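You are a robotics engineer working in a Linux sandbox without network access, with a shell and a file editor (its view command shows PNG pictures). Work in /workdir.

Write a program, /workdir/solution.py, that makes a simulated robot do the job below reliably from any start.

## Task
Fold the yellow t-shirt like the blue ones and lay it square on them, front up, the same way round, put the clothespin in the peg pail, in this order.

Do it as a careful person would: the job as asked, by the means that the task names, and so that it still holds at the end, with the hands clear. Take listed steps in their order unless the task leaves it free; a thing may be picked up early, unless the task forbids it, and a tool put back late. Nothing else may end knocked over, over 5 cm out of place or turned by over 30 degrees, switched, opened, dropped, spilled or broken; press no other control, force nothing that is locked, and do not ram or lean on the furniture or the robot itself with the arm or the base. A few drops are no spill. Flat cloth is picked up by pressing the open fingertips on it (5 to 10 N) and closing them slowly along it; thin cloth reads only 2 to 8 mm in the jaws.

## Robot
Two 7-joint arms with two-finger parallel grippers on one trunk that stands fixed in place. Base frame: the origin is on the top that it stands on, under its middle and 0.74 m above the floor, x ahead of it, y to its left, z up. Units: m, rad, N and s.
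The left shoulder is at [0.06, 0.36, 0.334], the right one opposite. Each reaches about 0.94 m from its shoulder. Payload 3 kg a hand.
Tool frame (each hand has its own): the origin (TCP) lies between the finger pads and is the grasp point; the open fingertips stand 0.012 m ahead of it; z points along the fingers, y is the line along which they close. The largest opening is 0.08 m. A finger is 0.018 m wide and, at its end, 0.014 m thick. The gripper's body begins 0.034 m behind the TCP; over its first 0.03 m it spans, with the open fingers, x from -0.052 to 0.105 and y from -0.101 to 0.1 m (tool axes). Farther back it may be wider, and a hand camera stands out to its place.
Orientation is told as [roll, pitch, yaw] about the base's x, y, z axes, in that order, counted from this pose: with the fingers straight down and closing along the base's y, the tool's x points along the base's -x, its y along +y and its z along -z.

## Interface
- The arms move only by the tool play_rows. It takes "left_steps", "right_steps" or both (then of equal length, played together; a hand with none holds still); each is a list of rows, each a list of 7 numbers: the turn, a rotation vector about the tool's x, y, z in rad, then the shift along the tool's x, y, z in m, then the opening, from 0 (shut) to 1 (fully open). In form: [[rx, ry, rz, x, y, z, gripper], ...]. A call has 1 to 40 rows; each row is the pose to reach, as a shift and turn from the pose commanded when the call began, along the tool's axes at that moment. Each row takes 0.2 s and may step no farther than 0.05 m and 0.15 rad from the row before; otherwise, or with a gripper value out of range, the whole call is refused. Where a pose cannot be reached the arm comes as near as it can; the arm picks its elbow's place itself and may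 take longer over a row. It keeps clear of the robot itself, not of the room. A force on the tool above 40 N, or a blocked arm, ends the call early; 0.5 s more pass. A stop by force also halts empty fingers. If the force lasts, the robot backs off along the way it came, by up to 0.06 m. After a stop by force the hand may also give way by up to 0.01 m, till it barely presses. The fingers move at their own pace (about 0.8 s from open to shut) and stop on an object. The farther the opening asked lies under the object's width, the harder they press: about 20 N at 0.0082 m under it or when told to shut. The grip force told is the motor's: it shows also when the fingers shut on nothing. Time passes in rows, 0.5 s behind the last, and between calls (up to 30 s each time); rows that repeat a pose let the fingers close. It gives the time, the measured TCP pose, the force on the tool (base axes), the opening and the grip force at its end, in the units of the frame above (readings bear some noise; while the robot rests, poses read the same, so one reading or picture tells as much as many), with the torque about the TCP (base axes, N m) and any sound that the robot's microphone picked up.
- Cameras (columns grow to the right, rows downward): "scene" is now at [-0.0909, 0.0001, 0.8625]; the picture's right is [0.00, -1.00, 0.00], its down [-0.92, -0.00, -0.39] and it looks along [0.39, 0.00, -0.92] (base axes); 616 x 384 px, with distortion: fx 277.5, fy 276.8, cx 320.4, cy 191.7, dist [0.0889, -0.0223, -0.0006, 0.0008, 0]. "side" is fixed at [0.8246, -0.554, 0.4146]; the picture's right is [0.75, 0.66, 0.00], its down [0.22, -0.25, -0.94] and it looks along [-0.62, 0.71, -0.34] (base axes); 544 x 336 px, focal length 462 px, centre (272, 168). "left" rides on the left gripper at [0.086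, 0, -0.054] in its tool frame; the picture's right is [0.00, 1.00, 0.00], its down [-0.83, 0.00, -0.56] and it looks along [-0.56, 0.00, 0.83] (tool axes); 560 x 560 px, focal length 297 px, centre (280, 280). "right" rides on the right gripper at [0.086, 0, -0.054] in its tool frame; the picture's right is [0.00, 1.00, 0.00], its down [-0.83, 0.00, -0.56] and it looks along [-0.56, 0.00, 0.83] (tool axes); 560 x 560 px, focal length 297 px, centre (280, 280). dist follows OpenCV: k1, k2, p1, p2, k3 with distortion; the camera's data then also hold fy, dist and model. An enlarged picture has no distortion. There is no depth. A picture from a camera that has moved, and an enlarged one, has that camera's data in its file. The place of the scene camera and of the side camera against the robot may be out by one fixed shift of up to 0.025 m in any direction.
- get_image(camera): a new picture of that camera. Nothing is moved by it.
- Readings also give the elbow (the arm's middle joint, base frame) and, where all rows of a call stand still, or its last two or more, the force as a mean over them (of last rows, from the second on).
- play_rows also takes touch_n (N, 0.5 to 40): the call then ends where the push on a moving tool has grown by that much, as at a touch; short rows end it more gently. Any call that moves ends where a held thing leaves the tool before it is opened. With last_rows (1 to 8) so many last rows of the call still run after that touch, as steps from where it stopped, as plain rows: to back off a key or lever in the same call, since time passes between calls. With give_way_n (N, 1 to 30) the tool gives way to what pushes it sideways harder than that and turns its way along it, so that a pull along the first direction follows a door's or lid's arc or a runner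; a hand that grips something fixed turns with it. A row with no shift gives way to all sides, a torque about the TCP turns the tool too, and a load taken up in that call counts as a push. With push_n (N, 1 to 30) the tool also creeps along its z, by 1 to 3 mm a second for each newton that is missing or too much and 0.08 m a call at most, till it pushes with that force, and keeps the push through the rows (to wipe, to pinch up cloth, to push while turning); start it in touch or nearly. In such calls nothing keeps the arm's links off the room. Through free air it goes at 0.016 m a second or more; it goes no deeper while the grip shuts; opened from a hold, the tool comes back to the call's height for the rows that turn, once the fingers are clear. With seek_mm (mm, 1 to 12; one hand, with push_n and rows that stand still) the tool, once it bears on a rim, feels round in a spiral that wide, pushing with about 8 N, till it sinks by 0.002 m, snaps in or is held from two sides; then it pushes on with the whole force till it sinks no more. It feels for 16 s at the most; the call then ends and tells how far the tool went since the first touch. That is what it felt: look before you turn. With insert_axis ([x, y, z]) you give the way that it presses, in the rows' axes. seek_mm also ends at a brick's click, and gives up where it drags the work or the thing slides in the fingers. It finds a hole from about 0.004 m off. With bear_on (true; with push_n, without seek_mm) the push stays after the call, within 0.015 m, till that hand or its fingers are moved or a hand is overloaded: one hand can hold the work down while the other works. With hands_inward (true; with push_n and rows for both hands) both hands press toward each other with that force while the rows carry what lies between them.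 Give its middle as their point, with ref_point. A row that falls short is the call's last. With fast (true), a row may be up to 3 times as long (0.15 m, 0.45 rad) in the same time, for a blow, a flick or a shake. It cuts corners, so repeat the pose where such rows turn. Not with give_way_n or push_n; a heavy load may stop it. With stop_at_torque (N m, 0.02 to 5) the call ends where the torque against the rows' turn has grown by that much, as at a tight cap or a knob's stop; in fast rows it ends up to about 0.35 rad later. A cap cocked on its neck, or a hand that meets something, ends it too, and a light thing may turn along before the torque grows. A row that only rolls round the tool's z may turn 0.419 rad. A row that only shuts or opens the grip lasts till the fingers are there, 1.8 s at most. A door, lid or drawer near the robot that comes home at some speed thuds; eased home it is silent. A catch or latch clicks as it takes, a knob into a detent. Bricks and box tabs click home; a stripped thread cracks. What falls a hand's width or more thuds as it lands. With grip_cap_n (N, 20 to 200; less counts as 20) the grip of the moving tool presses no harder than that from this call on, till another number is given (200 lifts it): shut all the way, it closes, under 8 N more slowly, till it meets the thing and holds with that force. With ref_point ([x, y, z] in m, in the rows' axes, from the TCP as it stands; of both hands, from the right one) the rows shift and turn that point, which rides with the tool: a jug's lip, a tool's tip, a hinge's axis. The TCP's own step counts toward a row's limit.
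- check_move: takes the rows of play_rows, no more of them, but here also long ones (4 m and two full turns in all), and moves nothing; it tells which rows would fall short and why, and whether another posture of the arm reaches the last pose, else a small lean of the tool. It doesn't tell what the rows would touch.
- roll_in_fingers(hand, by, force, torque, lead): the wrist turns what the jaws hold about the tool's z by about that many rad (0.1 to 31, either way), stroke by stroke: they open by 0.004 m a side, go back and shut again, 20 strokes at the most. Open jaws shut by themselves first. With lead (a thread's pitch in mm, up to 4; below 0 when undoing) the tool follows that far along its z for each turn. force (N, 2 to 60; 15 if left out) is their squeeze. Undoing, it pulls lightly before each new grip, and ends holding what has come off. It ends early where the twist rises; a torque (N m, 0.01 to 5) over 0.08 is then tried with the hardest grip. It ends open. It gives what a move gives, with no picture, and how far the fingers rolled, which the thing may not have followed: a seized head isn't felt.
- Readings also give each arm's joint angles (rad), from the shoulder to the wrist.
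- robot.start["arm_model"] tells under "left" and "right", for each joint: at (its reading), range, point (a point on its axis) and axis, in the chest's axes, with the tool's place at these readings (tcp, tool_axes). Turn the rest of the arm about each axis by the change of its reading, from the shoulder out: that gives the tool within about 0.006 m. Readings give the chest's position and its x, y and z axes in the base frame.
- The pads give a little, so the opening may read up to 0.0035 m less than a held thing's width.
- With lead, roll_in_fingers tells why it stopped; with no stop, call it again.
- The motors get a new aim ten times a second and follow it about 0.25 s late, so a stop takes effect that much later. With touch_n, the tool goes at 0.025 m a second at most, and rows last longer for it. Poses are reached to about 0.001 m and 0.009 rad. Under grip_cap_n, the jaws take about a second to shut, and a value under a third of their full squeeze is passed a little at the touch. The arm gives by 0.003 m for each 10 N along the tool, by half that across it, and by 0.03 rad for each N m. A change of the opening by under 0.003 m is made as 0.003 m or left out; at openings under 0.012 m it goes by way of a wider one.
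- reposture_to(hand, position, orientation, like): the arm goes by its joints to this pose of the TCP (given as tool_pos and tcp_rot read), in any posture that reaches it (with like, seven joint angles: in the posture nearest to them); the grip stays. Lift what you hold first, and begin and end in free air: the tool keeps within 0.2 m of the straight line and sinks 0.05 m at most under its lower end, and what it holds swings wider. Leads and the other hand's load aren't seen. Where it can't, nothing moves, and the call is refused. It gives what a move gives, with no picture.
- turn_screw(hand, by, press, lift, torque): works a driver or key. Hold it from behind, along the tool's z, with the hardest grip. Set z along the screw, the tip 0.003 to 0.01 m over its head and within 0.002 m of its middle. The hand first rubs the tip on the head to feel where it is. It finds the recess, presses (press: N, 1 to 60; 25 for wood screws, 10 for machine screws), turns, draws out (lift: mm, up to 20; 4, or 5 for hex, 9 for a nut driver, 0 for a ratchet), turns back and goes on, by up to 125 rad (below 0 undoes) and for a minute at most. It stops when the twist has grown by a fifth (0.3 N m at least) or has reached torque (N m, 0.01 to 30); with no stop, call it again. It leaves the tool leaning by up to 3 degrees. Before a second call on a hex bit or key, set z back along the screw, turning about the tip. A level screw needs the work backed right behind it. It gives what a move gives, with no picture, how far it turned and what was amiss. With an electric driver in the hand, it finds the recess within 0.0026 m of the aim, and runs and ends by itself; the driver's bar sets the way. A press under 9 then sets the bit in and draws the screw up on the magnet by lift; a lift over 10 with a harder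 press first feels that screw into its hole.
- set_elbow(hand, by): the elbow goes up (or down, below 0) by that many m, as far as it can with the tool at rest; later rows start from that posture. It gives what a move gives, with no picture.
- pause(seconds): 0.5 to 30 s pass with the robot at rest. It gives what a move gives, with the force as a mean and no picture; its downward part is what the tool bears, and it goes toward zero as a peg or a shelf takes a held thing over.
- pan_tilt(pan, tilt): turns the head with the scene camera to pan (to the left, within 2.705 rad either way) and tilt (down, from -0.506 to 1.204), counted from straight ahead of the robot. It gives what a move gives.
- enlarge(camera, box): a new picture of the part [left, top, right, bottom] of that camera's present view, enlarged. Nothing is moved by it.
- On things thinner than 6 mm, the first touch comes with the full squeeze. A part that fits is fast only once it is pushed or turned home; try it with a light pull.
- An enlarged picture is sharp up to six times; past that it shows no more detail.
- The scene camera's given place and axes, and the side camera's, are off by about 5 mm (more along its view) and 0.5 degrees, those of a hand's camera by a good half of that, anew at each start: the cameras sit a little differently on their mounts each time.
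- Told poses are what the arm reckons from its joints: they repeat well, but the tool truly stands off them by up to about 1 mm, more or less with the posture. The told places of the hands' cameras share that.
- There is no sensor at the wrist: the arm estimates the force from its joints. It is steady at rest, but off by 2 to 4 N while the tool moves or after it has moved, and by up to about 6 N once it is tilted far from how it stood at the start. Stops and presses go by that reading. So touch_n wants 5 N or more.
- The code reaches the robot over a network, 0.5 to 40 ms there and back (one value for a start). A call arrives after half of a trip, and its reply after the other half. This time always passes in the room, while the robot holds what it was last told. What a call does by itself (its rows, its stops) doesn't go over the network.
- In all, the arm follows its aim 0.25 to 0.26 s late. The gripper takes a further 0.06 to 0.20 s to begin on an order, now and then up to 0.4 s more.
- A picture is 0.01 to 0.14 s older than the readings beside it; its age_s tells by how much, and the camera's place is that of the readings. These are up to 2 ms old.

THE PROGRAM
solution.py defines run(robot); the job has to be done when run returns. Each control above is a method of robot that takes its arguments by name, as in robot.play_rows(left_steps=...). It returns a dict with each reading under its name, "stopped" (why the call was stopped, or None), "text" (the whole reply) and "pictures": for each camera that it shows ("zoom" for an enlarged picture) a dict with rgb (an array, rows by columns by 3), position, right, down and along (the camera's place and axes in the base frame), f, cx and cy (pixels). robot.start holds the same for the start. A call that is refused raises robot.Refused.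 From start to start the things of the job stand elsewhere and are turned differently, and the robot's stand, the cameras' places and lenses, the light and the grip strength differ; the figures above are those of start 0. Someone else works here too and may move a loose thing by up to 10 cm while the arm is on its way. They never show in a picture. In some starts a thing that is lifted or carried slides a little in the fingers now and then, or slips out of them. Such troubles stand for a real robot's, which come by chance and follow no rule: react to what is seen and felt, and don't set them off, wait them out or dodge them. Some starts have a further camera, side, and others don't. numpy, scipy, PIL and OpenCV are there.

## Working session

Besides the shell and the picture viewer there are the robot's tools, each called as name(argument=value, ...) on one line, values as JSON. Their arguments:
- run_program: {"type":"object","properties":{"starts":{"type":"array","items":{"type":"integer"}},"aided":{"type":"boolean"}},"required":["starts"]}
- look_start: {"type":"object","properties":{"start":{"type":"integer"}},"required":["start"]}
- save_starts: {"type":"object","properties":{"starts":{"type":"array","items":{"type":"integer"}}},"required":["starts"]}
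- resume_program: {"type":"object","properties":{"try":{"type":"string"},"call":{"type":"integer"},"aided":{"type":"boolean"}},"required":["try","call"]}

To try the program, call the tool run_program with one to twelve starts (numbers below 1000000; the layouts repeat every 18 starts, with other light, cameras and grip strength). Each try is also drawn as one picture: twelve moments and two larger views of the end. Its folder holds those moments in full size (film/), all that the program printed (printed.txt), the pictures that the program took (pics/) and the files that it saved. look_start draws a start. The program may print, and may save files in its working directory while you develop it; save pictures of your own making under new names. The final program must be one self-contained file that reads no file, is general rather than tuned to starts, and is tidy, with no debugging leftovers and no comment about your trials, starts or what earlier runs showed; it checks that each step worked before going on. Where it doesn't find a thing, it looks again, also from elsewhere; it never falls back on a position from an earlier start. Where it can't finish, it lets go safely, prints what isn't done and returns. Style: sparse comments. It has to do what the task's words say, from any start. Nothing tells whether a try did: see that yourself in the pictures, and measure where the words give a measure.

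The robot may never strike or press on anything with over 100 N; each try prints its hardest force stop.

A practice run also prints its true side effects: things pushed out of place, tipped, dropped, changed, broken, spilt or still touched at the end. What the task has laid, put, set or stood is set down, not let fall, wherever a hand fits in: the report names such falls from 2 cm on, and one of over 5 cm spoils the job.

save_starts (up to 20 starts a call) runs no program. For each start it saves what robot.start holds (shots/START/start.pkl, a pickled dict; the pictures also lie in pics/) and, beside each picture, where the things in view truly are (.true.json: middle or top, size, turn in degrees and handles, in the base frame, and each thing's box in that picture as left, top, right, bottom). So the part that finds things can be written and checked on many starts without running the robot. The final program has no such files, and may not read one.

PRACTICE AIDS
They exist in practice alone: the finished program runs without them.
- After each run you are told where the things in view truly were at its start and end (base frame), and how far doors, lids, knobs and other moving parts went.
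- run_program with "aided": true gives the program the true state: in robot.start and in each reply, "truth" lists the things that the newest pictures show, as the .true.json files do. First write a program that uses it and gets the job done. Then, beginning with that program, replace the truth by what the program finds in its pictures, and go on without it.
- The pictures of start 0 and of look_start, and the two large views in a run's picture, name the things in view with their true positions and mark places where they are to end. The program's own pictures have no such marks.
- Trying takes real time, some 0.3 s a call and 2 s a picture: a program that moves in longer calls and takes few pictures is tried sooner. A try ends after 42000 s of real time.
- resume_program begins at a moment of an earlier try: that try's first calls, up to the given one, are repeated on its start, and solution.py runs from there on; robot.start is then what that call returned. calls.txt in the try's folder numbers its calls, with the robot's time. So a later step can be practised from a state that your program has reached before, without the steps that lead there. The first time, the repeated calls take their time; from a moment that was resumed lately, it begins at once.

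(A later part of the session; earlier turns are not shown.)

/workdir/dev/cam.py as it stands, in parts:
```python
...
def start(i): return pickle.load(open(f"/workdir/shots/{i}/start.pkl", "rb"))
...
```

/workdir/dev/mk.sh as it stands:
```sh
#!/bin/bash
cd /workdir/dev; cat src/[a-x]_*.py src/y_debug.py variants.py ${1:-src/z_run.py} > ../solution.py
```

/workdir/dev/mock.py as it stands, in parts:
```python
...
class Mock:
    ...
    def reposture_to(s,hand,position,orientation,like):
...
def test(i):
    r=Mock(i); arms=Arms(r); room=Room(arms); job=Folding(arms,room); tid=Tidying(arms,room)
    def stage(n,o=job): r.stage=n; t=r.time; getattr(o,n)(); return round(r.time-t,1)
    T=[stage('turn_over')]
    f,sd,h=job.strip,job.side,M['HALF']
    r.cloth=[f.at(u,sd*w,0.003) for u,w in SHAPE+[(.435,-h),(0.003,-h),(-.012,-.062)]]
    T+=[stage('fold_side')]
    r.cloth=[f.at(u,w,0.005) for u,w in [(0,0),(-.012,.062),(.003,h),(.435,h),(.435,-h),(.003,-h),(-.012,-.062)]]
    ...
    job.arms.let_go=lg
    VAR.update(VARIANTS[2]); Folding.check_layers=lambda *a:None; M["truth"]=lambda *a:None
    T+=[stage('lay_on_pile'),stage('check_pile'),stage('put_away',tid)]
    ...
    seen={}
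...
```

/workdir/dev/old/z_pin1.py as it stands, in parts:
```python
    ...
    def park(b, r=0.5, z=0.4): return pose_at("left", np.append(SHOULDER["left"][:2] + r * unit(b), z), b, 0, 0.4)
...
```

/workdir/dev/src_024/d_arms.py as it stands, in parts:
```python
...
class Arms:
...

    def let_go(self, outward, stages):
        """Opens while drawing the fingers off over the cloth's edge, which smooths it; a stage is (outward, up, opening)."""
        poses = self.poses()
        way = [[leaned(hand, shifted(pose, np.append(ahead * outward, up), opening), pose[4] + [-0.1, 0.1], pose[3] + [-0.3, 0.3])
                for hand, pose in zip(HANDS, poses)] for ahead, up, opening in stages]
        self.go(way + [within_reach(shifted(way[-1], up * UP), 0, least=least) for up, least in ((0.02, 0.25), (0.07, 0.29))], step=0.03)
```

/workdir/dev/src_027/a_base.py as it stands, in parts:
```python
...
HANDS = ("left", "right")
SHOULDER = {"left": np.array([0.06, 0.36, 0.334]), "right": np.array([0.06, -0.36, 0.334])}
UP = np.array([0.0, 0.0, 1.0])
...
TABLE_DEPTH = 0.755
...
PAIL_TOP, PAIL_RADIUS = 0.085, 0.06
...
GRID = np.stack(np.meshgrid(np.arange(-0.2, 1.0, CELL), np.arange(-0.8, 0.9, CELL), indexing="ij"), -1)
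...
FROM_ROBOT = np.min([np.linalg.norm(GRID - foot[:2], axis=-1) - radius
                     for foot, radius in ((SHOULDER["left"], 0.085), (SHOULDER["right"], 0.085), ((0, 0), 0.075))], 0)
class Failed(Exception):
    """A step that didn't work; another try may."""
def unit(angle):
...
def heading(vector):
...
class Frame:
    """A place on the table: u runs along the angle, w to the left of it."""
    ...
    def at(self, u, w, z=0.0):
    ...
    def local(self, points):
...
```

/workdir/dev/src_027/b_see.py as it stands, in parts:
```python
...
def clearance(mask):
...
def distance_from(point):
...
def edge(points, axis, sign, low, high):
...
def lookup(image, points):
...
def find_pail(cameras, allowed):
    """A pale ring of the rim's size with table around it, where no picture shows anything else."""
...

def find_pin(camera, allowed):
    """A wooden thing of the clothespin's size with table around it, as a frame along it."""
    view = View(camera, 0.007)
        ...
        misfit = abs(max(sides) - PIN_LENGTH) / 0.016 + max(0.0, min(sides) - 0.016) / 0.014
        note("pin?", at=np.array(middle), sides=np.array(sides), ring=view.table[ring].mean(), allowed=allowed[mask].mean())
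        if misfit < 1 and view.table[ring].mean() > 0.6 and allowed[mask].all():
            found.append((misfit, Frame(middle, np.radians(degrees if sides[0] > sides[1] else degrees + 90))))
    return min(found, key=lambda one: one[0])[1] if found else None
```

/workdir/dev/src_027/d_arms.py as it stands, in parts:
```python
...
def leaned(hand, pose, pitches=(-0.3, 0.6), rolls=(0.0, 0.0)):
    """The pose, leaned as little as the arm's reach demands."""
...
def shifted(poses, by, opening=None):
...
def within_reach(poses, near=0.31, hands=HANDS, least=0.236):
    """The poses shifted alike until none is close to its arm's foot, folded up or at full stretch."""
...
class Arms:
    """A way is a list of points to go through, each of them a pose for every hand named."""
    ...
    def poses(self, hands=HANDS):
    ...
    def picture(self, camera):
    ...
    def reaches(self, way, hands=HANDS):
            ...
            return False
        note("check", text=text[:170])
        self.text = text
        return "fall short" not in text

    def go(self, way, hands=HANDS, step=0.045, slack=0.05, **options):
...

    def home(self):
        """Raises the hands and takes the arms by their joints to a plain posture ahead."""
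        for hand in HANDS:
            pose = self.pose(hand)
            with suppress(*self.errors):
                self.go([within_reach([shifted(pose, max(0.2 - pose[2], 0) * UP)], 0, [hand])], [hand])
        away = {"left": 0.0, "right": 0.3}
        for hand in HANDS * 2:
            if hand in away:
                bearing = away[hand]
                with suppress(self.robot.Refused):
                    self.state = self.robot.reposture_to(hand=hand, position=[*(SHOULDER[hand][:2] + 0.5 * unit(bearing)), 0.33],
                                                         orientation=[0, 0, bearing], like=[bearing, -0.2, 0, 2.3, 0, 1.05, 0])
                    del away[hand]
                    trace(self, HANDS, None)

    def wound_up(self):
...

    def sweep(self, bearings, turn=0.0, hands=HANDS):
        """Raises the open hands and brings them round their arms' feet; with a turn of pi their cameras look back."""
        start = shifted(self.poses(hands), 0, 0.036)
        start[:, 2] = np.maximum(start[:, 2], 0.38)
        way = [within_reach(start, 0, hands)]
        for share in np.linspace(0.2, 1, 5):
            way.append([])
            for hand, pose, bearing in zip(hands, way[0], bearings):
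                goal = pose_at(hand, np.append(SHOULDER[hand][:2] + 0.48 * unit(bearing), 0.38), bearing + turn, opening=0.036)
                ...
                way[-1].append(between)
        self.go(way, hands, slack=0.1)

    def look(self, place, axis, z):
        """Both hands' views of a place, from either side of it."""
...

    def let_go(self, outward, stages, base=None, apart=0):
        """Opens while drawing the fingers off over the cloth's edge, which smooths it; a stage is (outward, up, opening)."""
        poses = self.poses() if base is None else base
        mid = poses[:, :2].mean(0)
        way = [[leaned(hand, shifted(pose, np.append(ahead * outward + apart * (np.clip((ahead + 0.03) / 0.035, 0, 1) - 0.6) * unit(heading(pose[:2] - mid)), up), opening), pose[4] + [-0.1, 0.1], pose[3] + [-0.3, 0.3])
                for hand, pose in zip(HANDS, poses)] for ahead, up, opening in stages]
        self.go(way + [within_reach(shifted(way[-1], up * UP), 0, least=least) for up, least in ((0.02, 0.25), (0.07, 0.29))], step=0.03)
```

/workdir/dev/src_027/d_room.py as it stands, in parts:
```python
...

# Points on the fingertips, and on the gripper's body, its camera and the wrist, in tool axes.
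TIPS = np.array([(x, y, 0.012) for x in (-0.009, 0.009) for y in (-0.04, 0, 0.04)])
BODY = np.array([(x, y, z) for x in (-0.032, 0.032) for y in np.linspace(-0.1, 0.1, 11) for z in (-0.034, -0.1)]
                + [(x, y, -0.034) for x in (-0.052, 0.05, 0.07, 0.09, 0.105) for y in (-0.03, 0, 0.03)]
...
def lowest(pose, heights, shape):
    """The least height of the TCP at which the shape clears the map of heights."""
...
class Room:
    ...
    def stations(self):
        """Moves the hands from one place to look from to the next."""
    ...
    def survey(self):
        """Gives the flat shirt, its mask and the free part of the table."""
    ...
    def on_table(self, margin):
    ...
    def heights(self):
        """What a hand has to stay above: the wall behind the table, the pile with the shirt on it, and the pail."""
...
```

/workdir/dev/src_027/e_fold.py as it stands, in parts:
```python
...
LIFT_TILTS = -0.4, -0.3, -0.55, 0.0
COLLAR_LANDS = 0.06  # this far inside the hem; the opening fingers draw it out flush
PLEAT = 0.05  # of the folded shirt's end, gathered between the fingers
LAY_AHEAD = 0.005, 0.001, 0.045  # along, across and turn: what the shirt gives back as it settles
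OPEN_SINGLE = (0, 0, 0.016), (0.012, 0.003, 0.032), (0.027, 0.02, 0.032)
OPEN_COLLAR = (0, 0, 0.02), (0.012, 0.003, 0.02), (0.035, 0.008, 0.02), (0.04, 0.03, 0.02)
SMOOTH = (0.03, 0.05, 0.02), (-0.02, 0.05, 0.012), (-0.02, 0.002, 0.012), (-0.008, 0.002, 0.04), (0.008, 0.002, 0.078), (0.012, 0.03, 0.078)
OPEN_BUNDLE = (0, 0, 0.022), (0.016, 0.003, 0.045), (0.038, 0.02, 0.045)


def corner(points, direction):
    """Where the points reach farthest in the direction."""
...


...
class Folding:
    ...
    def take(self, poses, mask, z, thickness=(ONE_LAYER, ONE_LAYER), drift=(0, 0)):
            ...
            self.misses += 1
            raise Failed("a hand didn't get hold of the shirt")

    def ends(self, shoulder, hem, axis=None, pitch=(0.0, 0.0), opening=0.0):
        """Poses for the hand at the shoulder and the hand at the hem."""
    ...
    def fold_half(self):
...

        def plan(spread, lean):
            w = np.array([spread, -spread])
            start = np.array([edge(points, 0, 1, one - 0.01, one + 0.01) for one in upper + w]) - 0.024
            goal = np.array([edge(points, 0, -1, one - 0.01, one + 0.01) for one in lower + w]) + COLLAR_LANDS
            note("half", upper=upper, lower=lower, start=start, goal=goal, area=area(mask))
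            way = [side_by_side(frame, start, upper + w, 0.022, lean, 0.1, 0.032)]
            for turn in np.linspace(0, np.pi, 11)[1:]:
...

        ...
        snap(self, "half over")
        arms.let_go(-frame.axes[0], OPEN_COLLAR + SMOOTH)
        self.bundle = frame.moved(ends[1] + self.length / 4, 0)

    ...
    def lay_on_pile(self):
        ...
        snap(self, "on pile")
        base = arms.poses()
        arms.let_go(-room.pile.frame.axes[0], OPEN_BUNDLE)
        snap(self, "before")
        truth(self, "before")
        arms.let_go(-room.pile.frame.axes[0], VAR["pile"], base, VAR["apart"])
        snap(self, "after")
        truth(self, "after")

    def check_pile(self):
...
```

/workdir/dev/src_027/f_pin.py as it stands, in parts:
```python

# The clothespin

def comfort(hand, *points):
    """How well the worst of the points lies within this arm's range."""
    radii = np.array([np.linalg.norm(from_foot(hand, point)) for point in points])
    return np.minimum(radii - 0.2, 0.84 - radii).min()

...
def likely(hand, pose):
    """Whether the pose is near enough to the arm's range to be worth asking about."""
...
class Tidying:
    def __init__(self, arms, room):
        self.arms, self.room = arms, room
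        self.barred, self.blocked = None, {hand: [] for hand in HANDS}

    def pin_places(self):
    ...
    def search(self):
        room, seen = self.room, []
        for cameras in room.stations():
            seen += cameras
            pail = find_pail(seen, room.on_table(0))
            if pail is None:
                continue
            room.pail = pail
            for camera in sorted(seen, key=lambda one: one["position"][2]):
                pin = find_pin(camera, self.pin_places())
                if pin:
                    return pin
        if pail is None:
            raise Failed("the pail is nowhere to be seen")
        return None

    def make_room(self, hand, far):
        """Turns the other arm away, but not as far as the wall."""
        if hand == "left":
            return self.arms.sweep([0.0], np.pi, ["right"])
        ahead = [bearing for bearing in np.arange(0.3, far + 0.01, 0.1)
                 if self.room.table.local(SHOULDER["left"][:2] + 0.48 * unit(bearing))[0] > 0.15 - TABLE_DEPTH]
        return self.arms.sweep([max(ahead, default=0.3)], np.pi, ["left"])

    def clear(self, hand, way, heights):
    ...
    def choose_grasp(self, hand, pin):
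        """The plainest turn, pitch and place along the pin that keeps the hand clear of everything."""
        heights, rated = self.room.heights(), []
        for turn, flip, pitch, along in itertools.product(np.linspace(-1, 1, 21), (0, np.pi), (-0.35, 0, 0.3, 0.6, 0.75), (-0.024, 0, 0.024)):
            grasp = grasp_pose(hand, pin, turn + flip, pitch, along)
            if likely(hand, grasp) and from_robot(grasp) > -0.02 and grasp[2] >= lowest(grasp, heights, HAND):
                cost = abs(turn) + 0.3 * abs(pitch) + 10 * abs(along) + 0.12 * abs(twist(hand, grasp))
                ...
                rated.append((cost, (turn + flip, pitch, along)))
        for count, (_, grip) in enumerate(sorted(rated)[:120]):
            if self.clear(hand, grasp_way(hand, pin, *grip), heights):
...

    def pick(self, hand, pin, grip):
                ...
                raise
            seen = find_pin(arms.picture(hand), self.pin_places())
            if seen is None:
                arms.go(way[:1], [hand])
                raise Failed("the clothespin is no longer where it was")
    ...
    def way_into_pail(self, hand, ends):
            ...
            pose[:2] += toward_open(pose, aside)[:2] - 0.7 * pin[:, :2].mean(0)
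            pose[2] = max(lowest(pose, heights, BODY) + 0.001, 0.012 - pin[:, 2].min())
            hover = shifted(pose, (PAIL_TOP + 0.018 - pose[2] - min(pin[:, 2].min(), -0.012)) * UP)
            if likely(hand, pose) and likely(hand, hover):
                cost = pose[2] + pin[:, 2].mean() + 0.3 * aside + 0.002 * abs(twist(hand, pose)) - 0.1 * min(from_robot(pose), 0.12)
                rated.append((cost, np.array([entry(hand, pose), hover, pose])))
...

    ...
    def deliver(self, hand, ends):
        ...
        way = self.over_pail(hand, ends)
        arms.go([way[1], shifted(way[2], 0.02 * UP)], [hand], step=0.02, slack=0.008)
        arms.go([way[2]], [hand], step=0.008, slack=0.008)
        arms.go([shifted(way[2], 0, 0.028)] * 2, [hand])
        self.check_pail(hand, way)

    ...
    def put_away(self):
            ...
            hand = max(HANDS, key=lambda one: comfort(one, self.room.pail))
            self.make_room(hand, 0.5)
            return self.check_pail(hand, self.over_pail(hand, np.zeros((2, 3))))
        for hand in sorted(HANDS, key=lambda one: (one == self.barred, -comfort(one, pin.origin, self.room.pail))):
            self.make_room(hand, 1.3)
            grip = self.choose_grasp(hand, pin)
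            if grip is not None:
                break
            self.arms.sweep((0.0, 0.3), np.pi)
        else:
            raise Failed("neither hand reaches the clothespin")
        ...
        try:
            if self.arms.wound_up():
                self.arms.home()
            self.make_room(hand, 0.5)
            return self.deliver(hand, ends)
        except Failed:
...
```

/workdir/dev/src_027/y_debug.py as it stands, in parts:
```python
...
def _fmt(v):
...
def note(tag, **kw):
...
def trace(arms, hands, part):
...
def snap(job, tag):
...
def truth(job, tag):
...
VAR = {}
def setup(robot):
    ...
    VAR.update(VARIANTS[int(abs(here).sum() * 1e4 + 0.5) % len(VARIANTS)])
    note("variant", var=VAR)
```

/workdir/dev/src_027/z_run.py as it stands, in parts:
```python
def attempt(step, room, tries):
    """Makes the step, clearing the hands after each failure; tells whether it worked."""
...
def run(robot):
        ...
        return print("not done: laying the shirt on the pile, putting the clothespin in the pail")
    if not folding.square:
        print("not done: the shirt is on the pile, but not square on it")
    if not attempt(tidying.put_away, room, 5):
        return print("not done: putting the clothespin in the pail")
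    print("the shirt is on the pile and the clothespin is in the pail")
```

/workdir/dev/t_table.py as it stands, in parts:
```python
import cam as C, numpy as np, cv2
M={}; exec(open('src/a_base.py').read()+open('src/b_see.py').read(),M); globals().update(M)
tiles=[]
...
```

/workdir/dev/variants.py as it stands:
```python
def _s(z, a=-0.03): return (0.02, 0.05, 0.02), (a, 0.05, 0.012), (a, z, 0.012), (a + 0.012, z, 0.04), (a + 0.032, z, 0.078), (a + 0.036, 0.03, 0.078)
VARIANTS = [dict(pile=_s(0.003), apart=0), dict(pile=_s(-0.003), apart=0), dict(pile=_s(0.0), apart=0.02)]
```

```bash
cd /workdir/dev; python - <<'E'
def sub(path, *pairs):
    s=open(path).read()
    for a,b in pairs:
        assert s.count(a)==1,(path,a,s.count(a))
        s=s.replace(a,b)
    open(path,'w').write(s)

sub('src/d_arms.py',
('''    def home(self):
        """Raises the hands and takes the arms by their joints to a plain posture ahead."""
        for hand in HANDS:
            pose = self.pose(hand)
            with suppress(*self.errors):
                self.go([within_reach([shifted(pose, max(0.2 - pose[2], 0) * UP)], 0, [hand])], [hand])
        away = {"left": 0.0, "right": 0.3}
        for hand in HANDS * 2:
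            if hand in away:
                bearing = away[hand]
                with suppress(self.robot.Refused):
                    self.state = self.robot.reposture_to(hand=hand, position=[*(SHOULDER[hand][:2] + 0.5 * unit(bearing)), 0.33],
                                                         orientation=[0, 0, bearing], like=[bearing, -0.2, 0, 2.3, 0, 1.05, 0])
                    del away[hand]
                    trace(self, HANDS, None)
''','''    def park(self, hand, bearing):
        """Takes the raised arm by its joints to a plain posture; tells whether it could."""
        try:
            self.state = self.robot.reposture_to(
                hand=hand, position=[*(SHOULDER[hand][:2] + 0.5 * unit(bearing)), 0.33], orientation=[0, 0, bearing],
                like=[-bearing if hand == "left" else bearing, -0.2, 0, 2.3, 0, 1.05, 0])
        except self.robot.Refused:
            return False
        trace(self, HANDS, None)
        return True

    def home(self):
        for hand in HANDS:
            pose = self.pose(hand)
            if pose[2] < 0.2:
                with suppress(*self.errors):
                    self.go([within_reach([shifted(pose, (0.2 - pose[2]) * UP)], 0, [hand])], [hand])
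        first = self.park("left", 0.0)
        second = self.park("right", 0.3)
        if second and not first:
            self.park("left", 0.0)
'''),
('''        note("check", text=text[:170])
        self.text = text
''','''        note("check", text=text[:170])
'''),
('''    def let_go(self, outward, stages, base=None, apart=0):''','''    def let_go(self, outward, stages):'''),
('''        poses = self.poses() if base is None else base
        mid = poses[:, :2].mean(0)
        way = [[leaned(hand, shifted(pose, np.append(ahead * outward + apart * (np.clip((ahead + 0.03) / 0.035, 0, 1) - 0.6) * unit(heading(pose[:2] - mid)), up), opening), pose[4] + [-0.1, 0.1], pose[3] + [-0.3, 0.3])
                for hand, pose in zip(HANDS, poses)] for ahead, up, opening in stages]
        self.go(way + [within_reach(shifted(way[-1], up * UP), 0, least=least) for up, least in ((0.02, 0.25), (0.07, 0.29))], step=0.03)
''','''        way = [[leaned(hand, shifted(pose, np.append(ahead * outward, up), opening), pose[4] + [-0.1, 0.1], pose[3] + [-0.3, 0.3])
                for hand, pose in zip(HANDS, self.poses())] for ahead, up, opening in stages]
        way += [within_reach(shifted(way[-1], up * UP), 0, least=least) for up, least in ((0.02, 0.25), (0.07, 0.29))]
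        self.go(way, step=0.03)
'''),
('''    def sweep(self, bearings, turn=0.0, hands=HANDS):''','''    def sweep(self, bearings, turn=0.0):'''),
('''        start = shifted(self.poses(hands), 0, 0.036)''','''        start = shifted(self.poses(), 0, 0.036)'''),
('''        way = [within_reach(start, 0, hands)]''','''        way = [within_reach(start, 0)]'''),
('''            for hand, pose, bearing in zip(hands, way[0], bearings):''','''            for hand, pose, bearing in zip(HANDS, way[0], bearings):'''),
('''        self.go(way, hands, slack=0.1)

    def look''','''        self.go(way, slack=0.1)

    def look'''),
)

sub('src/b_see.py',
('''def find_pin(camera, allowed):
    """A wooden thing of the clothespin's size with table around it, as a frame along it."""''',
'''def find_pins(camera, allowed):
    """Wooden things of the clothespin's size with table around them: how ill each fits, and a frame along it."""'''),
('''        note("pin?", at=np.array(middle), sides=np.array(sides), ring=view.table[ring].mean(), allowed=allowed[mask].mean())
        if misfit < 1 and view.table[ring].mean() > 0.6 and allowed[mask].all():
            found.append((misfit, Frame(middle, np.radians(degrees if sides[0] > sides[1] else degrees + 90))))
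    return min(found, key=lambda one: one[0])[1] if found else None
''','''        hemmed = 1 - view.table[ring].mean()
        note("pin?", at=np.array(middle), sides=np.array(sides), ring=1 - hemmed, allowed=allowed[mask].mean())
        if misfit < 1.2 and hemmed < 0.45 and allowed[mask].all():
            found.append((misfit + 3 * hemmed, Frame(middle, np.radians(degrees if sides[0] > sides[1] else degrees + 90))))
    return found


def best_of(rated):
    return min(rated, key=lambda one: one[0], default=(np.inf, None))
'''))

sub('src/d_room.py',
('''# Points on the fingertips, and on the gripper's body, its camera and the wrist, in tool axes.
''','''# Points on the fingertips, on the nearly shut fingers, and on the gripper's body, camera and wrist, in tool axes.
'''),
('''BODY = np.array(''','''FINGERS = np.array([(x, side * y, z) for x in (-0.009, 0.009) for side in (1, -1)
                    for y, z in ((0.028, 0.012), (0.029, 0), (0.03, -0.012), (0.036, -0.023), (0.042, -0.034))])
BODY = np.array('''))

sub('src/f_pin.py',
('''        self.barred, self.blocked = None, {hand: [] for hand in HANDS}
''','''        self.barred, self.blocked, self.empty = None, {hand: [] for hand in HANDS}, np.zeros(GRID.shape[:2], bool)
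'''),
('''        room, seen = self.room, []
        for cameras in room.stations():
            seen += cameras
            pail = find_pail(seen, room.on_table(0))
            if pail is None:
                continue
            room.pail = pail
            for camera in sorted(seen, key=lambda one: one["position"][2]):
                pin = find_pin(camera, self.pin_places())
                if pin:
                    return pin
        if pail is None:
            raise Failed("the pail is nowhere to be seen")
        return None

    def make_room(self, hand, far):
        """Turns the other arm away, but not as far as the wall."""
        if hand == "left":
            return self.arms.sweep([0.0], np.pi, ["right"])
        ahead = [bearing for bearing in np.arange(0.3, far + 0.01, 0.1)
                 if self.room.table.local(SHOULDER["left"][:2] + 0.48 * unit(bearing))[0] > 0.15 - TABLE_DEPTH]
        return self.arms.sweep([max(ahead, default=0.3)], np.pi, ["left"])
''','''        """Looks from one place after another till the pail and a convincing pin have shown; gives the likeliest pin."""
        room, seen, pin = self.room, [], None
        for cameras in room.stations():
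            seen += cameras
            pail = find_pail(seen, room.on_table(0))
            if pail is not None:
                room.pail = pail
                doubt, pin = best_of((misfit + camera["position"][2] + 2 * lookup(self.empty, frame.origin), frame)
                                     for camera in seen for misfit, frame in find_pins(camera, self.pin_places()))
                note("search", doubt=doubt, at=pin and pin.origin)
                if doubt < 1.7:
                    break
        if pail is None:
            raise Failed("the pail is nowhere to be seen")
        return pin

    def make_room(self, hand):
        """Unwinds both arms and turns the other one away, but not as far as the wall."""
        self.arms.home()
        if hand == "left":
            self.arms.park("right", 0.0)
        else:
            ahead = [bearing for bearing in np.linspace(0.4, 1.1, 8)
                     if self.room.table.local(SHOULDER["left"][:2] + 0.5 * unit(bearing))[0] > 0.15 - TABLE_DEPTH]
            self.arms.park("left", max(ahead, default=0.3))
'''),
('''(-0.35, 0, 0.3, 0.6, 0.75), (-0.024, 0, 0.024)):''','''PIN_PITCHES, (-0.024, 0, 0.024)):'''),
('''enumerate(sorted(rated)[:120])''','''enumerate(sorted(rated)[:200])'''),
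('''# The clothespin

''','''# The clothespin

PIN_PITCHES = -0.35, -0.18, 0, 0.3, 0.6, 0.75


'''),
('''            seen = find_pin(arms.picture(hand), self.pin_places())
            if seen is None:
''','''            _, seen = best_of((misfit + 10 * np.linalg.norm(frame.origin - pin.origin), frame)
                              for misfit, frame in find_pins(arms.picture(hand), self.pin_places()))
            if seen is None:
                self.empty |= distance_from(pin.origin) < 0.03
'''),
('''        heights, rated = self.room.heights(), []
        for yaw, pitch, roll, aside''','''        heights, rated = self.room.heights(), []
        # The pail narrows downward; the fingers keep farther from its wall than the pin has to.
        hollows = [np.clip((distance_from(self.room.pail) - radius) / 0.16, 0.012, PAIL_TOP + 0.004) for radius in (0.036, 0.044)]
        for yaw, pitch, roll, aside'''),
('''            pose[2] = max(lowest(pose, heights, BODY) + 0.001, 0.012 - pin[:, 2].min())
''','''            pose[2] = max(lowest(pose, heights, BODY) + 0.001, lowest(pose, hollows[0], FINGERS), lowest(pose, hollows[1], ends))
'''),
('''            if likely(hand, pose) and likely(hand, hover):
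''','''            if likely(hand, pose) and likely(hand, hover) and pose[2] + pin[:, 2].mean() < 0.058:
'''),
('''        arms.go([way[1], shifted(way[2], 0.02 * UP)], [hand], step=0.02, slack=0.008)
        arms.go([way[2]], [hand], step=0.008, slack=0.008)
''','''        arms.go([way[1]], [hand], step=0.02, slack=0.008)
        arms.go([way[2]], [hand], step=0.005, slack=0.008, touch_n=12)
'''),
('''            self.make_room(hand, 0.5)
            return self.check_pail''','''            self.make_room(hand)
            return self.check_pail'''),
('''            self.make_room(hand, 1.3)
            grip = self.choose_grasp(hand, pin)
            if grip is not None:
                break
            self.arms.sweep((0.0, 0.3), np.pi)
''','''            self.make_room(hand)
            grip = self.choose_grasp(hand, pin)
            if grip is not None:
                break
'''),
('''            if self.arms.wound_up():
                self.arms.home()
            self.make_room(hand, 0.5)
            return self.deliver''','''            if self.arms.wound_up():
                self.make_room(hand)
            return self.deliver'''),
('''                self.arms.home()
                self.set_down''','''                self.make_room(hand)
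                self.set_down'''),
)

sub('src/e_fold.py',
('''COLLAR_LANDS = 0.06 ''','''COLLAR_LANDS = 0.05 '''),
('''PLEAT = 0.05 ''','''PLEAT = 0.056 '''),
('''LAY_AHEAD = 0.005,''','''LAY_AHEAD = 0.007,'''),
('''SMOOTH = (0.03, 0.05, 0.02), (-0.02, 0.05, 0.012), (-0.02, 0.002, 0.012), (-0.008, 0.002, 0.04), (0.008, 0.002, 0.078), (0.012, 0.03, 0.078)
''',''),
('''def corner(points, direction):''','''def smoothing(inward):
    """Stages that go back over the edge and spread the fingers there, which flattens what the pinch has left."""
    stages = (0.05, 0.05, 0.02), (0, 0.05, 0.012), (0, 0.0025, 0.012), (0.012, 0.0025, 0.04), (0.03, 0.0025, 0.078), (0.034, 0.03, 0.078)
    return tuple((ahead - inward, up, opening) for ahead, up, opening in stages)


def corner(points, direction):'''),
('''            raise Failed("a hand didn't get hold of the shirt")
''','''            raise Failed("a hand didn't get hold of the shirt")
        self.misses = 0
'''),
('''            start = np.array([edge(points, 0, 1, one - 0.01, one + 0.01) for one in upper + w]) - 0.024
            goal = np.array([edge(points, 0, -1, one - 0.01, one + 0.01) for one in lower + w]) + COLLAR_LANDS
''','''            start = np.array([edge(points, 0, 1, one - 0.01, one + 0.01) for one in upper + w]) - 0.024 - deeper
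            goal = np.array([edge(points, 0, -1, one - 0.01, one + 0.01) for one in lower + w]) + COLLAR_LANDS + deeper
'''),
('''0.022, lean, 0.1, 0.032)]''','''0.022, lean, 0.1, 0.032 + deeper)]'''),
('''
        def plan(spread, lean):''','''        deeper = 0.005 * min(self.misses, 2)

        def plan(spread, lean):'''),
('''OPEN_COLLAR + SMOOTH)''','''OPEN_COLLAR + smoothing(0.02))'''),
('''        base = arms.poses()
        arms.let_go(-room.pile.frame.axes[0], OPEN_BUNDLE)
        snap(self, "before")
        truth(self, "before")
        arms.let_go(-room.pile.frame.axes[0], VAR["pile"], base, VAR["apart"])
        snap(self, "after")
        truth(self, "after")
''','''        arms.let_go(-room.pile.frame.axes[0], OPEN_BUNDLE + smoothing(0.03))
        snap(self, "after")
        truth(self, "after")
'''),
)
sub('src/y_debug.py',('''    note("variant", var=VAR)''','''    globals().update(VAR)
    note("variant", var=VAR)'''))
open('variants.py','w').write('VARIANTS = [dict(COLLAR_LANDS=0.05, PLEAT=0.056), dict(COLLAR_LANDS=0.043, PLEAT=0.06)]\n')
sub('mock.py',('VAR.update(VARIANTS[2]); ',''))
sub('src/z_run.py',
('''    if not folding.square:
        print("not done: the shirt is on the pile, but not square on it")
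    if not attempt(tidying.put_away, room, 5):
        return print("not done: putting the clothespin in the pail")
    print("the shirt is on the pile and the clothespin is in the pail")
''','''    print("done: the shirt lies square on the pile" if folding.square else "not done: the shirt is on the pile, but not square on it")
    print("done: the clothespin is in the pail" if attempt(tidying.put_away, room, 5) else "not done: putting the clothespin in the pail")
'''))
E
./mk.sh; time TAGS="release grasp search" python mock.py 0 2 5 7 10 16 17
```

```text
## search doubt=1.302 at=[0.005, 0.214]
## grasp hand=right grip=[0.0, -0.18, 0.0] count=1 of=135
## release fall=0.046 pose=[0.197, 0.225, 0.056, 0.0, 0.0, 2.094, 0.0]
0 times [29.1, 13.9, 19.1, 26.3, 1.7, 26.2]
## search doubt=0.784 at=[0.259, 0.461]
## grasp hand=left grip=[0.0, 0.75, 0.0] count=0 of=179
## release fall=0.048 pose=[0.475, 0.531, 0.056, 0.0, 0.0, 0.524, 0.0]
2 times [27.9, 13.7, 18.9, 27.7, 1.7, 26.0]
## search doubt=0.989 at=[0.076, 0.225]
## grasp hand=right grip=[-0.5, -0.18, -0.024] count=0 of=28
## release fall=0.042 pose=[0.216, 0.235, 0.056, 0.0, 0.0, 2.094, 0.0]
5 times [28.9, 13.7, 19.1, 26.7, 1.7, 25.8]
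## search doubt=0.788 at=[0.218, 0.596]
## grasp hand=left grip=[0.0, 0.0, 0.024] count=0 of=115
## release fall=0.048 pose=[0.425, 0.534, 0.056, 0.0, 0.0, 0.524, 0.0]
7 times [30.5, 22.7, 24.5, 36.1, 6.1, 27.2]
     7 ('put_away', 'left', np.float64(0.218), np.float64(0.306), -79, [0.27, 0.59, 0.12, 0.0, 0.0, 2.21])
## search doubt=0.693 at=[0.297, 0.483]
## grasp hand=left grip=[3.842, 0.3, 0.0] count=2 of=58
## release fall=0.046 pose=[0.402, 0.597, 0.056, 0.0, 0.0, 0.524, 0.0]
10 times [28.3, 13.7, 18.9, 31.7, 2.9, 24.6]
     1 ('lay_on_pile', 'right', np.float64(0.718), np.float64(0.91), -29, [0.49, 0.44, 0.09, 0.36, -0.84, 0.57])
## search doubt=0.880 at=[0.201, 0.533]
## grasp hand=left grip=[-0.4, 0.75, 0.0] count=4 of=87
## release fall=0.048 pose=[0.473, 0.497, 0.056, 0.0, 0.0, 0.524, 0.0]
16 times [29.3, 13.7, 18.9, 30.1, 1.7, 28.8]
## search doubt=1.056 at=[0.008, 0.203]
## grasp hand=right grip=[0.0, -0.35, 0.0] count=0 of=221
## release fall=0.046 pose=[0.244, 0.379, 0.056, 0.0, 0.0, 2.618, 0.0]
17 times [29.9, 13.7, 19.1, 26.3, 1.7, 26.0]
real	0m39.216s
user	0m38.283s
sys	0m1.766s
```

```bash
cd /workdir/dev; cat > probe_reach.py <<'E'

def run(robot):
    setup(robot)
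    arms = Arms(robot); room = Room(arms); job = Tidying(arms, room)
    T = {t["name"]: t for t in (robot.start["truth"]["things"] if isinstance(robot.start["truth"], dict) else robot.start["truth"])}
    pin0 = Frame(T["clothespin"]["centre"], np.radians(T["clothespin"]["yaw"]))
    room.survey()
    room.pail = np.array(T["peg pail"]["centre"][:2])
    rng = np.random.default_rng(1); pins = []
    ok = room.on_table(-0.015) & (FROM_ROBOT > 0.012) & (distance_from(room.pail) > 0.07) & (clearance(room.pile.mask) > 0.01)
    while len(pins) < 12:
        p = Frame(pin0.origin + rng.uniform(0.03, 0.1) * unit(rng.uniform(0, 6.3)), pin0.angle)
        if all(lookup(ok, p.at(u, 0)) for u in (-0.036, 0, 0.036)): pins.append(p)
    global note
    last = {}
    note = lambda tag, **k: last.update(k) if tag == "grasp" else None
    todo = pins
    first = max(HANDS, key=lambda one: comfort(one, pin0.origin, room.pail))
    for hand in (first, *[h for h in HANDS if h != first]):
        job.make_room(hand); rest = []
        print("RES parked", hand, np.round(arms.state["left_joint angles"], 2).tolist(), arms.state["left_elbow"])
        for p in todo:
            g = job.choose_grasp(hand, p)
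            print("RES", hand, _fmt(p.origin), "%.0f" % np.degrees(p.angle), "none" if g is None else f"{_fmt(np.array(g))} {last['count']}/{last['of']}", "robot %.3f pail %.3f" % (lookup(FROM_ROBOT, p.origin), np.linalg.norm(p.origin - room.pail)))
            if g is None: rest.append(p)
        todo = rest
        if not todo: break
    print("RES unreachable", len(todo))
E
./mk.sh probe_reach.py
```

```text
(no output)
```

run_program(starts=[36,39,41,48,53,38,43,46,52,51], aided=true)

```text
start 36: the program ran to its end; ended at 25 s after 118 calls; force stops 0; side effects: none; picture: runs/030_start36/film.png
truly, at the start (base frame, m): small yellow t-shirt middle [0.354, -0.155, 0.002], its own corners (two of the hem, then the upper outer ends) [[0.605, -0.291, 0.002], [0.563, 0.039, 0.002], [0.208, 0.081, 0.003], [0.272, -0.419, 0.003]], the middle of its top edge [0.153, -0.18, 0.002], 100% lying open; clothespin middle [0.006, 0.215, 0.005], turned -131.0 degrees; peg pail middle [0.199, 0.224, 0.043], turned 154.0 degrees; small folded blue t-shirt middle [0.488, 0.245, 0.031], turned 86.0 degrees; small folded blue t-shirt middle [0.478, 0.246, 0.01], turned 83.0 degrees
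truly, at the end (base frame, m): small yellow t-shirt middle [0.354, -0.155, 0.002], its own corners (two of the hem, then the upper outer ends) [[0.605, -0.291, 0.002], [0.563, 0.039, 0.002], [0.208, 0.081, 0.003], [0.272, -0.419, 0.003]], the middle of its top edge [0.153, -0.18, 0.002], 100% lying open; clothespin middle [0.006, 0.215, 0.005], turned -131.0 degrees; peg pail middle [0.199, 0.224, 0.043], turned 154.0 degrees; small folded blue t-shirt middle [0.488, 0.245, 0.031], turned 86.0 degrees; small folded blue t-shirt middle [0.478, 0.246, 0.01], turned 83.0 degrees

start 39: the program ran to its end; ended at 24 s after 236 calls; force stops 0; side effects: none; picture: runs/030_start39/film.png
truly, at the start (base frame, m): small yellow t-shirt middle [0.374, -0.154, 0.002], its own corners (two of the hem, then the upper outer ends) [[0.576, -0.356, 0.002], [0.629, -0.027, 0.002], [0.301, 0.113, 0.003], [0.22, -0.385, 0.003]], the middle of its top edge [0.174, -0.122, 0.002], 100% lying open; clothespin middle [0.002, 0.194, 0.005], turned 46.0 degrees; peg pail middle [0.248, 0.343, 0.043], turned 65.0 degrees; small folded blue t-shirt middle [0.515, 0.28, 0.031], turned 81.0 degrees; small folded blue t-shirt middle [0.505, 0.284, 0.01], turned 79.0 degrees
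truly, at the end (base frame, m): small yellow t-shirt middle [0.374, -0.154, 0.002], its own corners (two of the hem, then the upper outer ends) [[0.576, -0.356, 0.002], [0.629, -0.027, 0.002], [0.301, 0.113, 0.003], [0.22, -0.385, 0.003]], the middle of its top edge [0.174, -0.122, 0.002], 100% lying open; clothespin middle [0.002, 0.194, 0.005], turned 46.0 degrees; peg pail middle [0.248, 0.343, 0.043], turned 65.0 degrees; small folded blue t-shirt middle [0.515, 0.28, 0.031], turned 81.0 degrees; small folded blue t-shirt middle [0.505, 0.284, 0.01], turned 79.0 degrees

start 41: the program ran to its end; ended at 23 s after 30 calls; force stops 0; side effects: none; picture: runs/030_start41/film.png
truly, at the start (base frame, m): small yellow t-shirt middle [0.36, -0.145, 0.002], its own corners (two of the hem, then the upper outer ends) [[0.613, -0.277, 0.002], [0.566, 0.053, 0.002], [0.211, 0.089, 0.003], [0.282, -0.411, 0.003]], the middle of its top edge [0.159, -0.173, 0.002], 100% lying open; clothespin middle [0.077, 0.225, 0.005], turned 90.0 degrees; peg pail middle [0.209, 0.248, 0.043], turned -83.0 degrees; small folded blue t-shirt middle [0.496, 0.315, 0.031], turned 76.0 degrees; small folded blue t-shirt middle [0.487, 0.315, 0.01], turned 74.0 degrees
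truly, at the end (base frame, m): small yellow t-shirt middle [0.36, -0.145, 0.002], its own corners (two of the hem, then the upper outer ends) [[0.613, -0.277, 0.002], [0.566, 0.053, 0.002], [0.211, 0.089, 0.003], [0.282, -0.411, 0.003]], the middle of its top edge [0.159, -0.173, 0.002], 100% lying open; clothespin middle [0.077, 0.225, 0.005], turned 90.0 degrees; peg pail middle [0.209, 0.248, 0.043], turned -83.0 degrees; small folded blue t-shirt middle [0.496, 0.315, 0.031], turned 76.0 degrees; small folded blue t-shirt middle [0.487, 0.315, 0.01], turned 74.0 degrees

start 48: the program ran to its end; ended at 23 s after 170 calls; force stops 0; side effects: none; picture: runs/030_start48/film.png
truly, at the start (base frame, m): small yellow t-shirt middle [0.36, -0.099, 0.002], its own corners (two of the hem, then the upper outer ends) [[0.632, -0.183, 0.002], [0.527, 0.133, 0.002], [0.178, 0.105, 0.002], [0.33, -0.374, 0.003]], the middle of its top edge [0.168, -0.162, 0.002], 100% lying open; clothespin middle [0.074, 0.193, 0.005], turned -140.0 degrees; peg pail middle [0.232, 0.315, 0.043], turned 10.0 degrees; small folded blue t-shirt middle [0.49, 0.344, 0.031], turned 79.0 degrees; small folded blue t-shirt middle [0.48, 0.346, 0.01], turned 76.0 degrees
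truly, at the end (base frame, m): small yellow t-shirt middle [0.36, -0.099, 0.002], its own corners (two of the hem, then the upper outer ends) [[0.632, -0.183, 0.002], [0.527, 0.133, 0.002], [0.178, 0.105, 0.002], [0.33, -0.374, 0.003]], the middle of its top edge [0.168, -0.162, 0.002], 100% lying open; clothespin middle [0.074, 0.193, 0.005], turned -140.0 degrees; peg pail middle [0.232, 0.315, 0.043], turned 10.0 degrees; small folded blue t-shirt middle [0.49, 0.344, 0.031], turned 79.0 degrees; small folded blue t-shirt middle [0.48, 0.346, 0.01], turned 76.0 degrees

start 53: the program ran to its end; ended at 26 s after 201 calls; force stops 0; side effects: none; picture: runs/030_start53/film.png
truly, at the start (base frame, m): small yellow t-shirt middle [0.356, -0.142, 0.002], its own corners (two of the hem, then the upper outer ends) [[0.591, -0.303, 0.002], [0.583, 0.03, 0.002], [0.235, 0.107, 0.003], [0.247, -0.397, 0.002]], the middle of its top edge [0.153, -0.147, 0.002], 100% lying open; clothespin middle [0.01, 0.203, 0.005], turned -32.0 degrees; peg pail middle [0.247, 0.377, 0.043], turned 103.0 degrees; small folded blue t-shirt middle [0.491, 0.221, 0.031], turned 100.0 degrees; small folded blue t-shirt middle [0.48, 0.209, 0.01], turned 97.0 degrees
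truly, at the end (base frame, m): small yellow t-shirt middle [0.356, -0.142, 0.002], its own corners (two of the hem, then the upper outer ends) [[0.591, -0.303, 0.002], [0.583, 0.03, 0.002], [0.235, 0.107, 0.003], [0.247, -0.397, 0.002]], the middle of its top edge [0.153, -0.147, 0.002], 100% lying open; clothespin middle [0.01, 0.203, 0.005], turned -32.0 degrees; peg pail middle [0.247, 0.377, 0.043], turned 103.0 degrees; small folded blue t-shirt middle [0.491, 0.221, 0.031], turned 100.0 degrees; small folded blue t-shirt middle [0.48, 0.209, 0.01], turned 97.0 degrees

start 38: the program ran to its end; ended at 18 s after 21 calls; force stops 0; side effects: none; picture: runs/030_start38/film.png
truly, at the start (base frame, m): small yellow t-shirt middle [0.318, 0.097, 0.002], its own corners (two of the hem, then the upper outer ends) [[0.352, -0.187, 0.002], [0.597, 0.038, 0.002], [0.427, 0.351, 0.003], [0.055, 0.011, 0.003]], the middle of its top edge [0.181, 0.246, 0.002], 100% lying open; clothespin middle [0.26, 0.461, 0.005], turned 21.0 degrees; peg pail middle [0.48, 0.533, 0.043], turned 44.0 degrees; small folded blue t-shirt middle [0.659, 0.339, 0.031], turned 59.0 degrees; small folded blue t-shirt middle [0.643, 0.337, 0.01], turned 56.0 degrees
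truly, at the end (base frame, m): small yellow t-shirt middle [0.318, 0.097, 0.002], its own corners (two of the hem, then the upper outer ends) [[0.352, -0.187, 0.002], [0.597, 0.038, 0.002], [0.427, 0.351, 0.003], [0.055, 0.011, 0.003]], the middle of its top edge [0.181, 0.246, 0.002], 100% lying open; clothespin middle [0.26, 0.461, 0.005], turned 21.0 degrees; peg pail middle [0.48, 0.533, 0.043], turned 44.0 degrees; small folded blue t-shirt middle [0.659, 0.339, 0.031], turned 59.0 degrees; small folded blue t-shirt middle [0.643, 0.337, 0.01], turned 56.0 degrees

start 43: the program ran to its end; ended at 18 s after 21 calls; force stops 0; side effects: none; picture: runs/030_start43/film.png
truly, at the start (base frame, m): small yellow t-shirt middle [0.339, 0.109, 0.002], its own corners (two of the hem, then the upper outer ends) [[0.408, -0.168, 0.002], [0.623, 0.086, 0.002], [0.414, 0.375, 0.003], [0.089, -0.01, 0.003]], the middle of its top edge [0.184, 0.24, 0.002], 100% lying open; clothespin middle [0.219, 0.595, 0.005], turned 127.0 degrees; peg pail middle [0.41, 0.525, 0.043], turned -109.0 degrees; small folded blue t-shirt middle [0.703, 0.369, 0.031], turned 57.0 degrees; small folded blue t-shirt middle [0.687, 0.368, 0.01], turned 54.0 degrees
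truly, at the end (base frame, m): small yellow t-shirt middle [0.339, 0.109, 0.002], its own corners (two of the hem, then the upper outer ends) [[0.408, -0.168, 0.002], [0.623, 0.086, 0.002], [0.414, 0.375, 0.003], [0.089, -0.01, 0.003]], the middle of its top edge [0.184, 0.24, 0.002], 100% lying open; clothespin middle [0.219, 0.595, 0.005], turned 127.0 degrees; peg pail middle [0.41, 0.525, 0.043], turned -109.0 degrees; small folded blue t-shirt middle [0.703, 0.369, 0.031], turned 57.0 degrees; small folded blue t-shirt middle [0.687, 0.368, 0.01], turned 54.0 degrees

start 46: the program ran to its end; ended at 21 s after 22 calls; force stops 0; side effects: none; picture: runs/030_start46/film.png
truly, at the start (base frame, m): small yellow t-shirt middle [0.339, 0.105, 0.002], its own corners (two of the hem, then the upper outer ends) [[0.385, -0.177, 0.002], [0.621, 0.058, 0.002], [0.437, 0.364, 0.003], [0.08, 0.008, 0.003]], the middle of its top edge [0.196, 0.248, 0.002], 100% lying open; clothespin middle [0.298, 0.483, 0.005], turned -27.0 degrees; peg pail middle [0.406, 0.596, 0.043], turned 78.0 degrees; small folded blue t-shirt middle [0.604, 0.413, 0.031], turned 30.0 degrees; small folded blue t-shirt middle [0.598, 0.42, 0.01], turned 28.0 degrees
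truly, at the end (base frame, m): small yellow t-shirt middle [0.339, 0.105, 0.002], its own corners (two of the hem, then the upper outer ends) [[0.385, -0.177, 0.002], [0.621, 0.058, 0.002], [0.437, 0.364, 0.003], [0.08, 0.008, 0.003]], the middle of its top edge [0.196, 0.248, 0.002], 100% lying open; clothespin middle [0.298, 0.483, 0.005], turned -27.0 degrees; peg pail middle [0.406, 0.596, 0.043], turned 78.0 degrees; small folded blue t-shirt middle [0.604, 0.413, 0.031], turned 30.0 degrees; small folded blue t-shirt middle [0.598, 0.42, 0.01], turned 28.0 degrees

start 52: the program ran to its end; ended at 24 s after 23 calls; force stops 0; side effects: none; picture: runs/030_start52/film.png
truly, at the start (base frame, m): small yellow t-shirt middle [0.318, 0.074, 0.002], its own corners (two of the hem, then the upper outer ends) [[0.374, -0.206, 0.002], [0.601, 0.037, 0.002], [0.406, 0.336, 0.003], [0.062, -0.033, 0.003]], the middle of its top edge [0.17, 0.212, 0.002], 100% lying open; clothespin middle [0.202, 0.533, 0.005], turned -102.0 degrees; peg pail middle [0.479, 0.499, 0.043], turned 33.0 degrees; small folded blue t-shirt middle [0.707, 0.327, 0.031], turned 53.0 degrees; small folded blue t-shirt middle [0.692, 0.328, 0.01], turned 51.0 degrees
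truly, at the end (base frame, m): small yellow t-shirt middle [0.318, 0.074, 0.002], its own corners (two of the hem, then the upper outer ends) [[0.374, -0.206, 0.002], [0.601, 0.037, 0.002], [0.406, 0.336, 0.003], [0.062, -0.033, 0.003]], the middle of its top edge [0.17, 0.212, 0.002], 100% lying open; clothespin middle [0.202, 0.533, 0.005], turned -102.0 degrees; peg pail middle [0.479, 0.499, 0.043], turned 33.0 degrees

start 51: the program ran to its end; ended at 20 s after 23 calls; force stops 0; side effects: none; picture: runs/030_start51/film.png
truly, at the start (base frame, m): small yellow t-shirt middle [0.326, 0.093, 0.002], its own corners (two of the hem, then the upper outer ends) [[0.36, -0.19, 0.002], [0.605, 0.035, 0.002], [0.435, 0.348, 0.003], [0.063, 0.007, 0.003]], the middle of its top edge [0.189, 0.242, 0.002], 100% lying open; clothespin middle [0.335, 0.506, 0.005], turned 33.0 degrees; peg pail middle [0.478, 0.485, 0.043], turned 132.0 degrees; small folded blue t-shirt middle [0.67, 0.3, 0.031], turned 40.0 degrees; small folded blue t-shirt middle [0.664, 0.308, 0.01], turned 38.0 degrees
truly, at the end (base frame, m): small yellow t-shirt middle [0.326, 0.093, 0.002], its own corners (two of the hem, then the upper outer ends) [[0.36, -0.19, 0.002], [0.605, 0.035, 0.002], [0.435, 0.348, 0.003], [0.063, 0.007, 0.003]], the middle of its top edge [0.189, 0.242, 0.002], 100% lying open; clothespin middle [0.335, 0.506, 0.005], turned 33.0 degrees; peg pail middle [0.478, 0.485, 0.043], turned 132.0 degrees
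```

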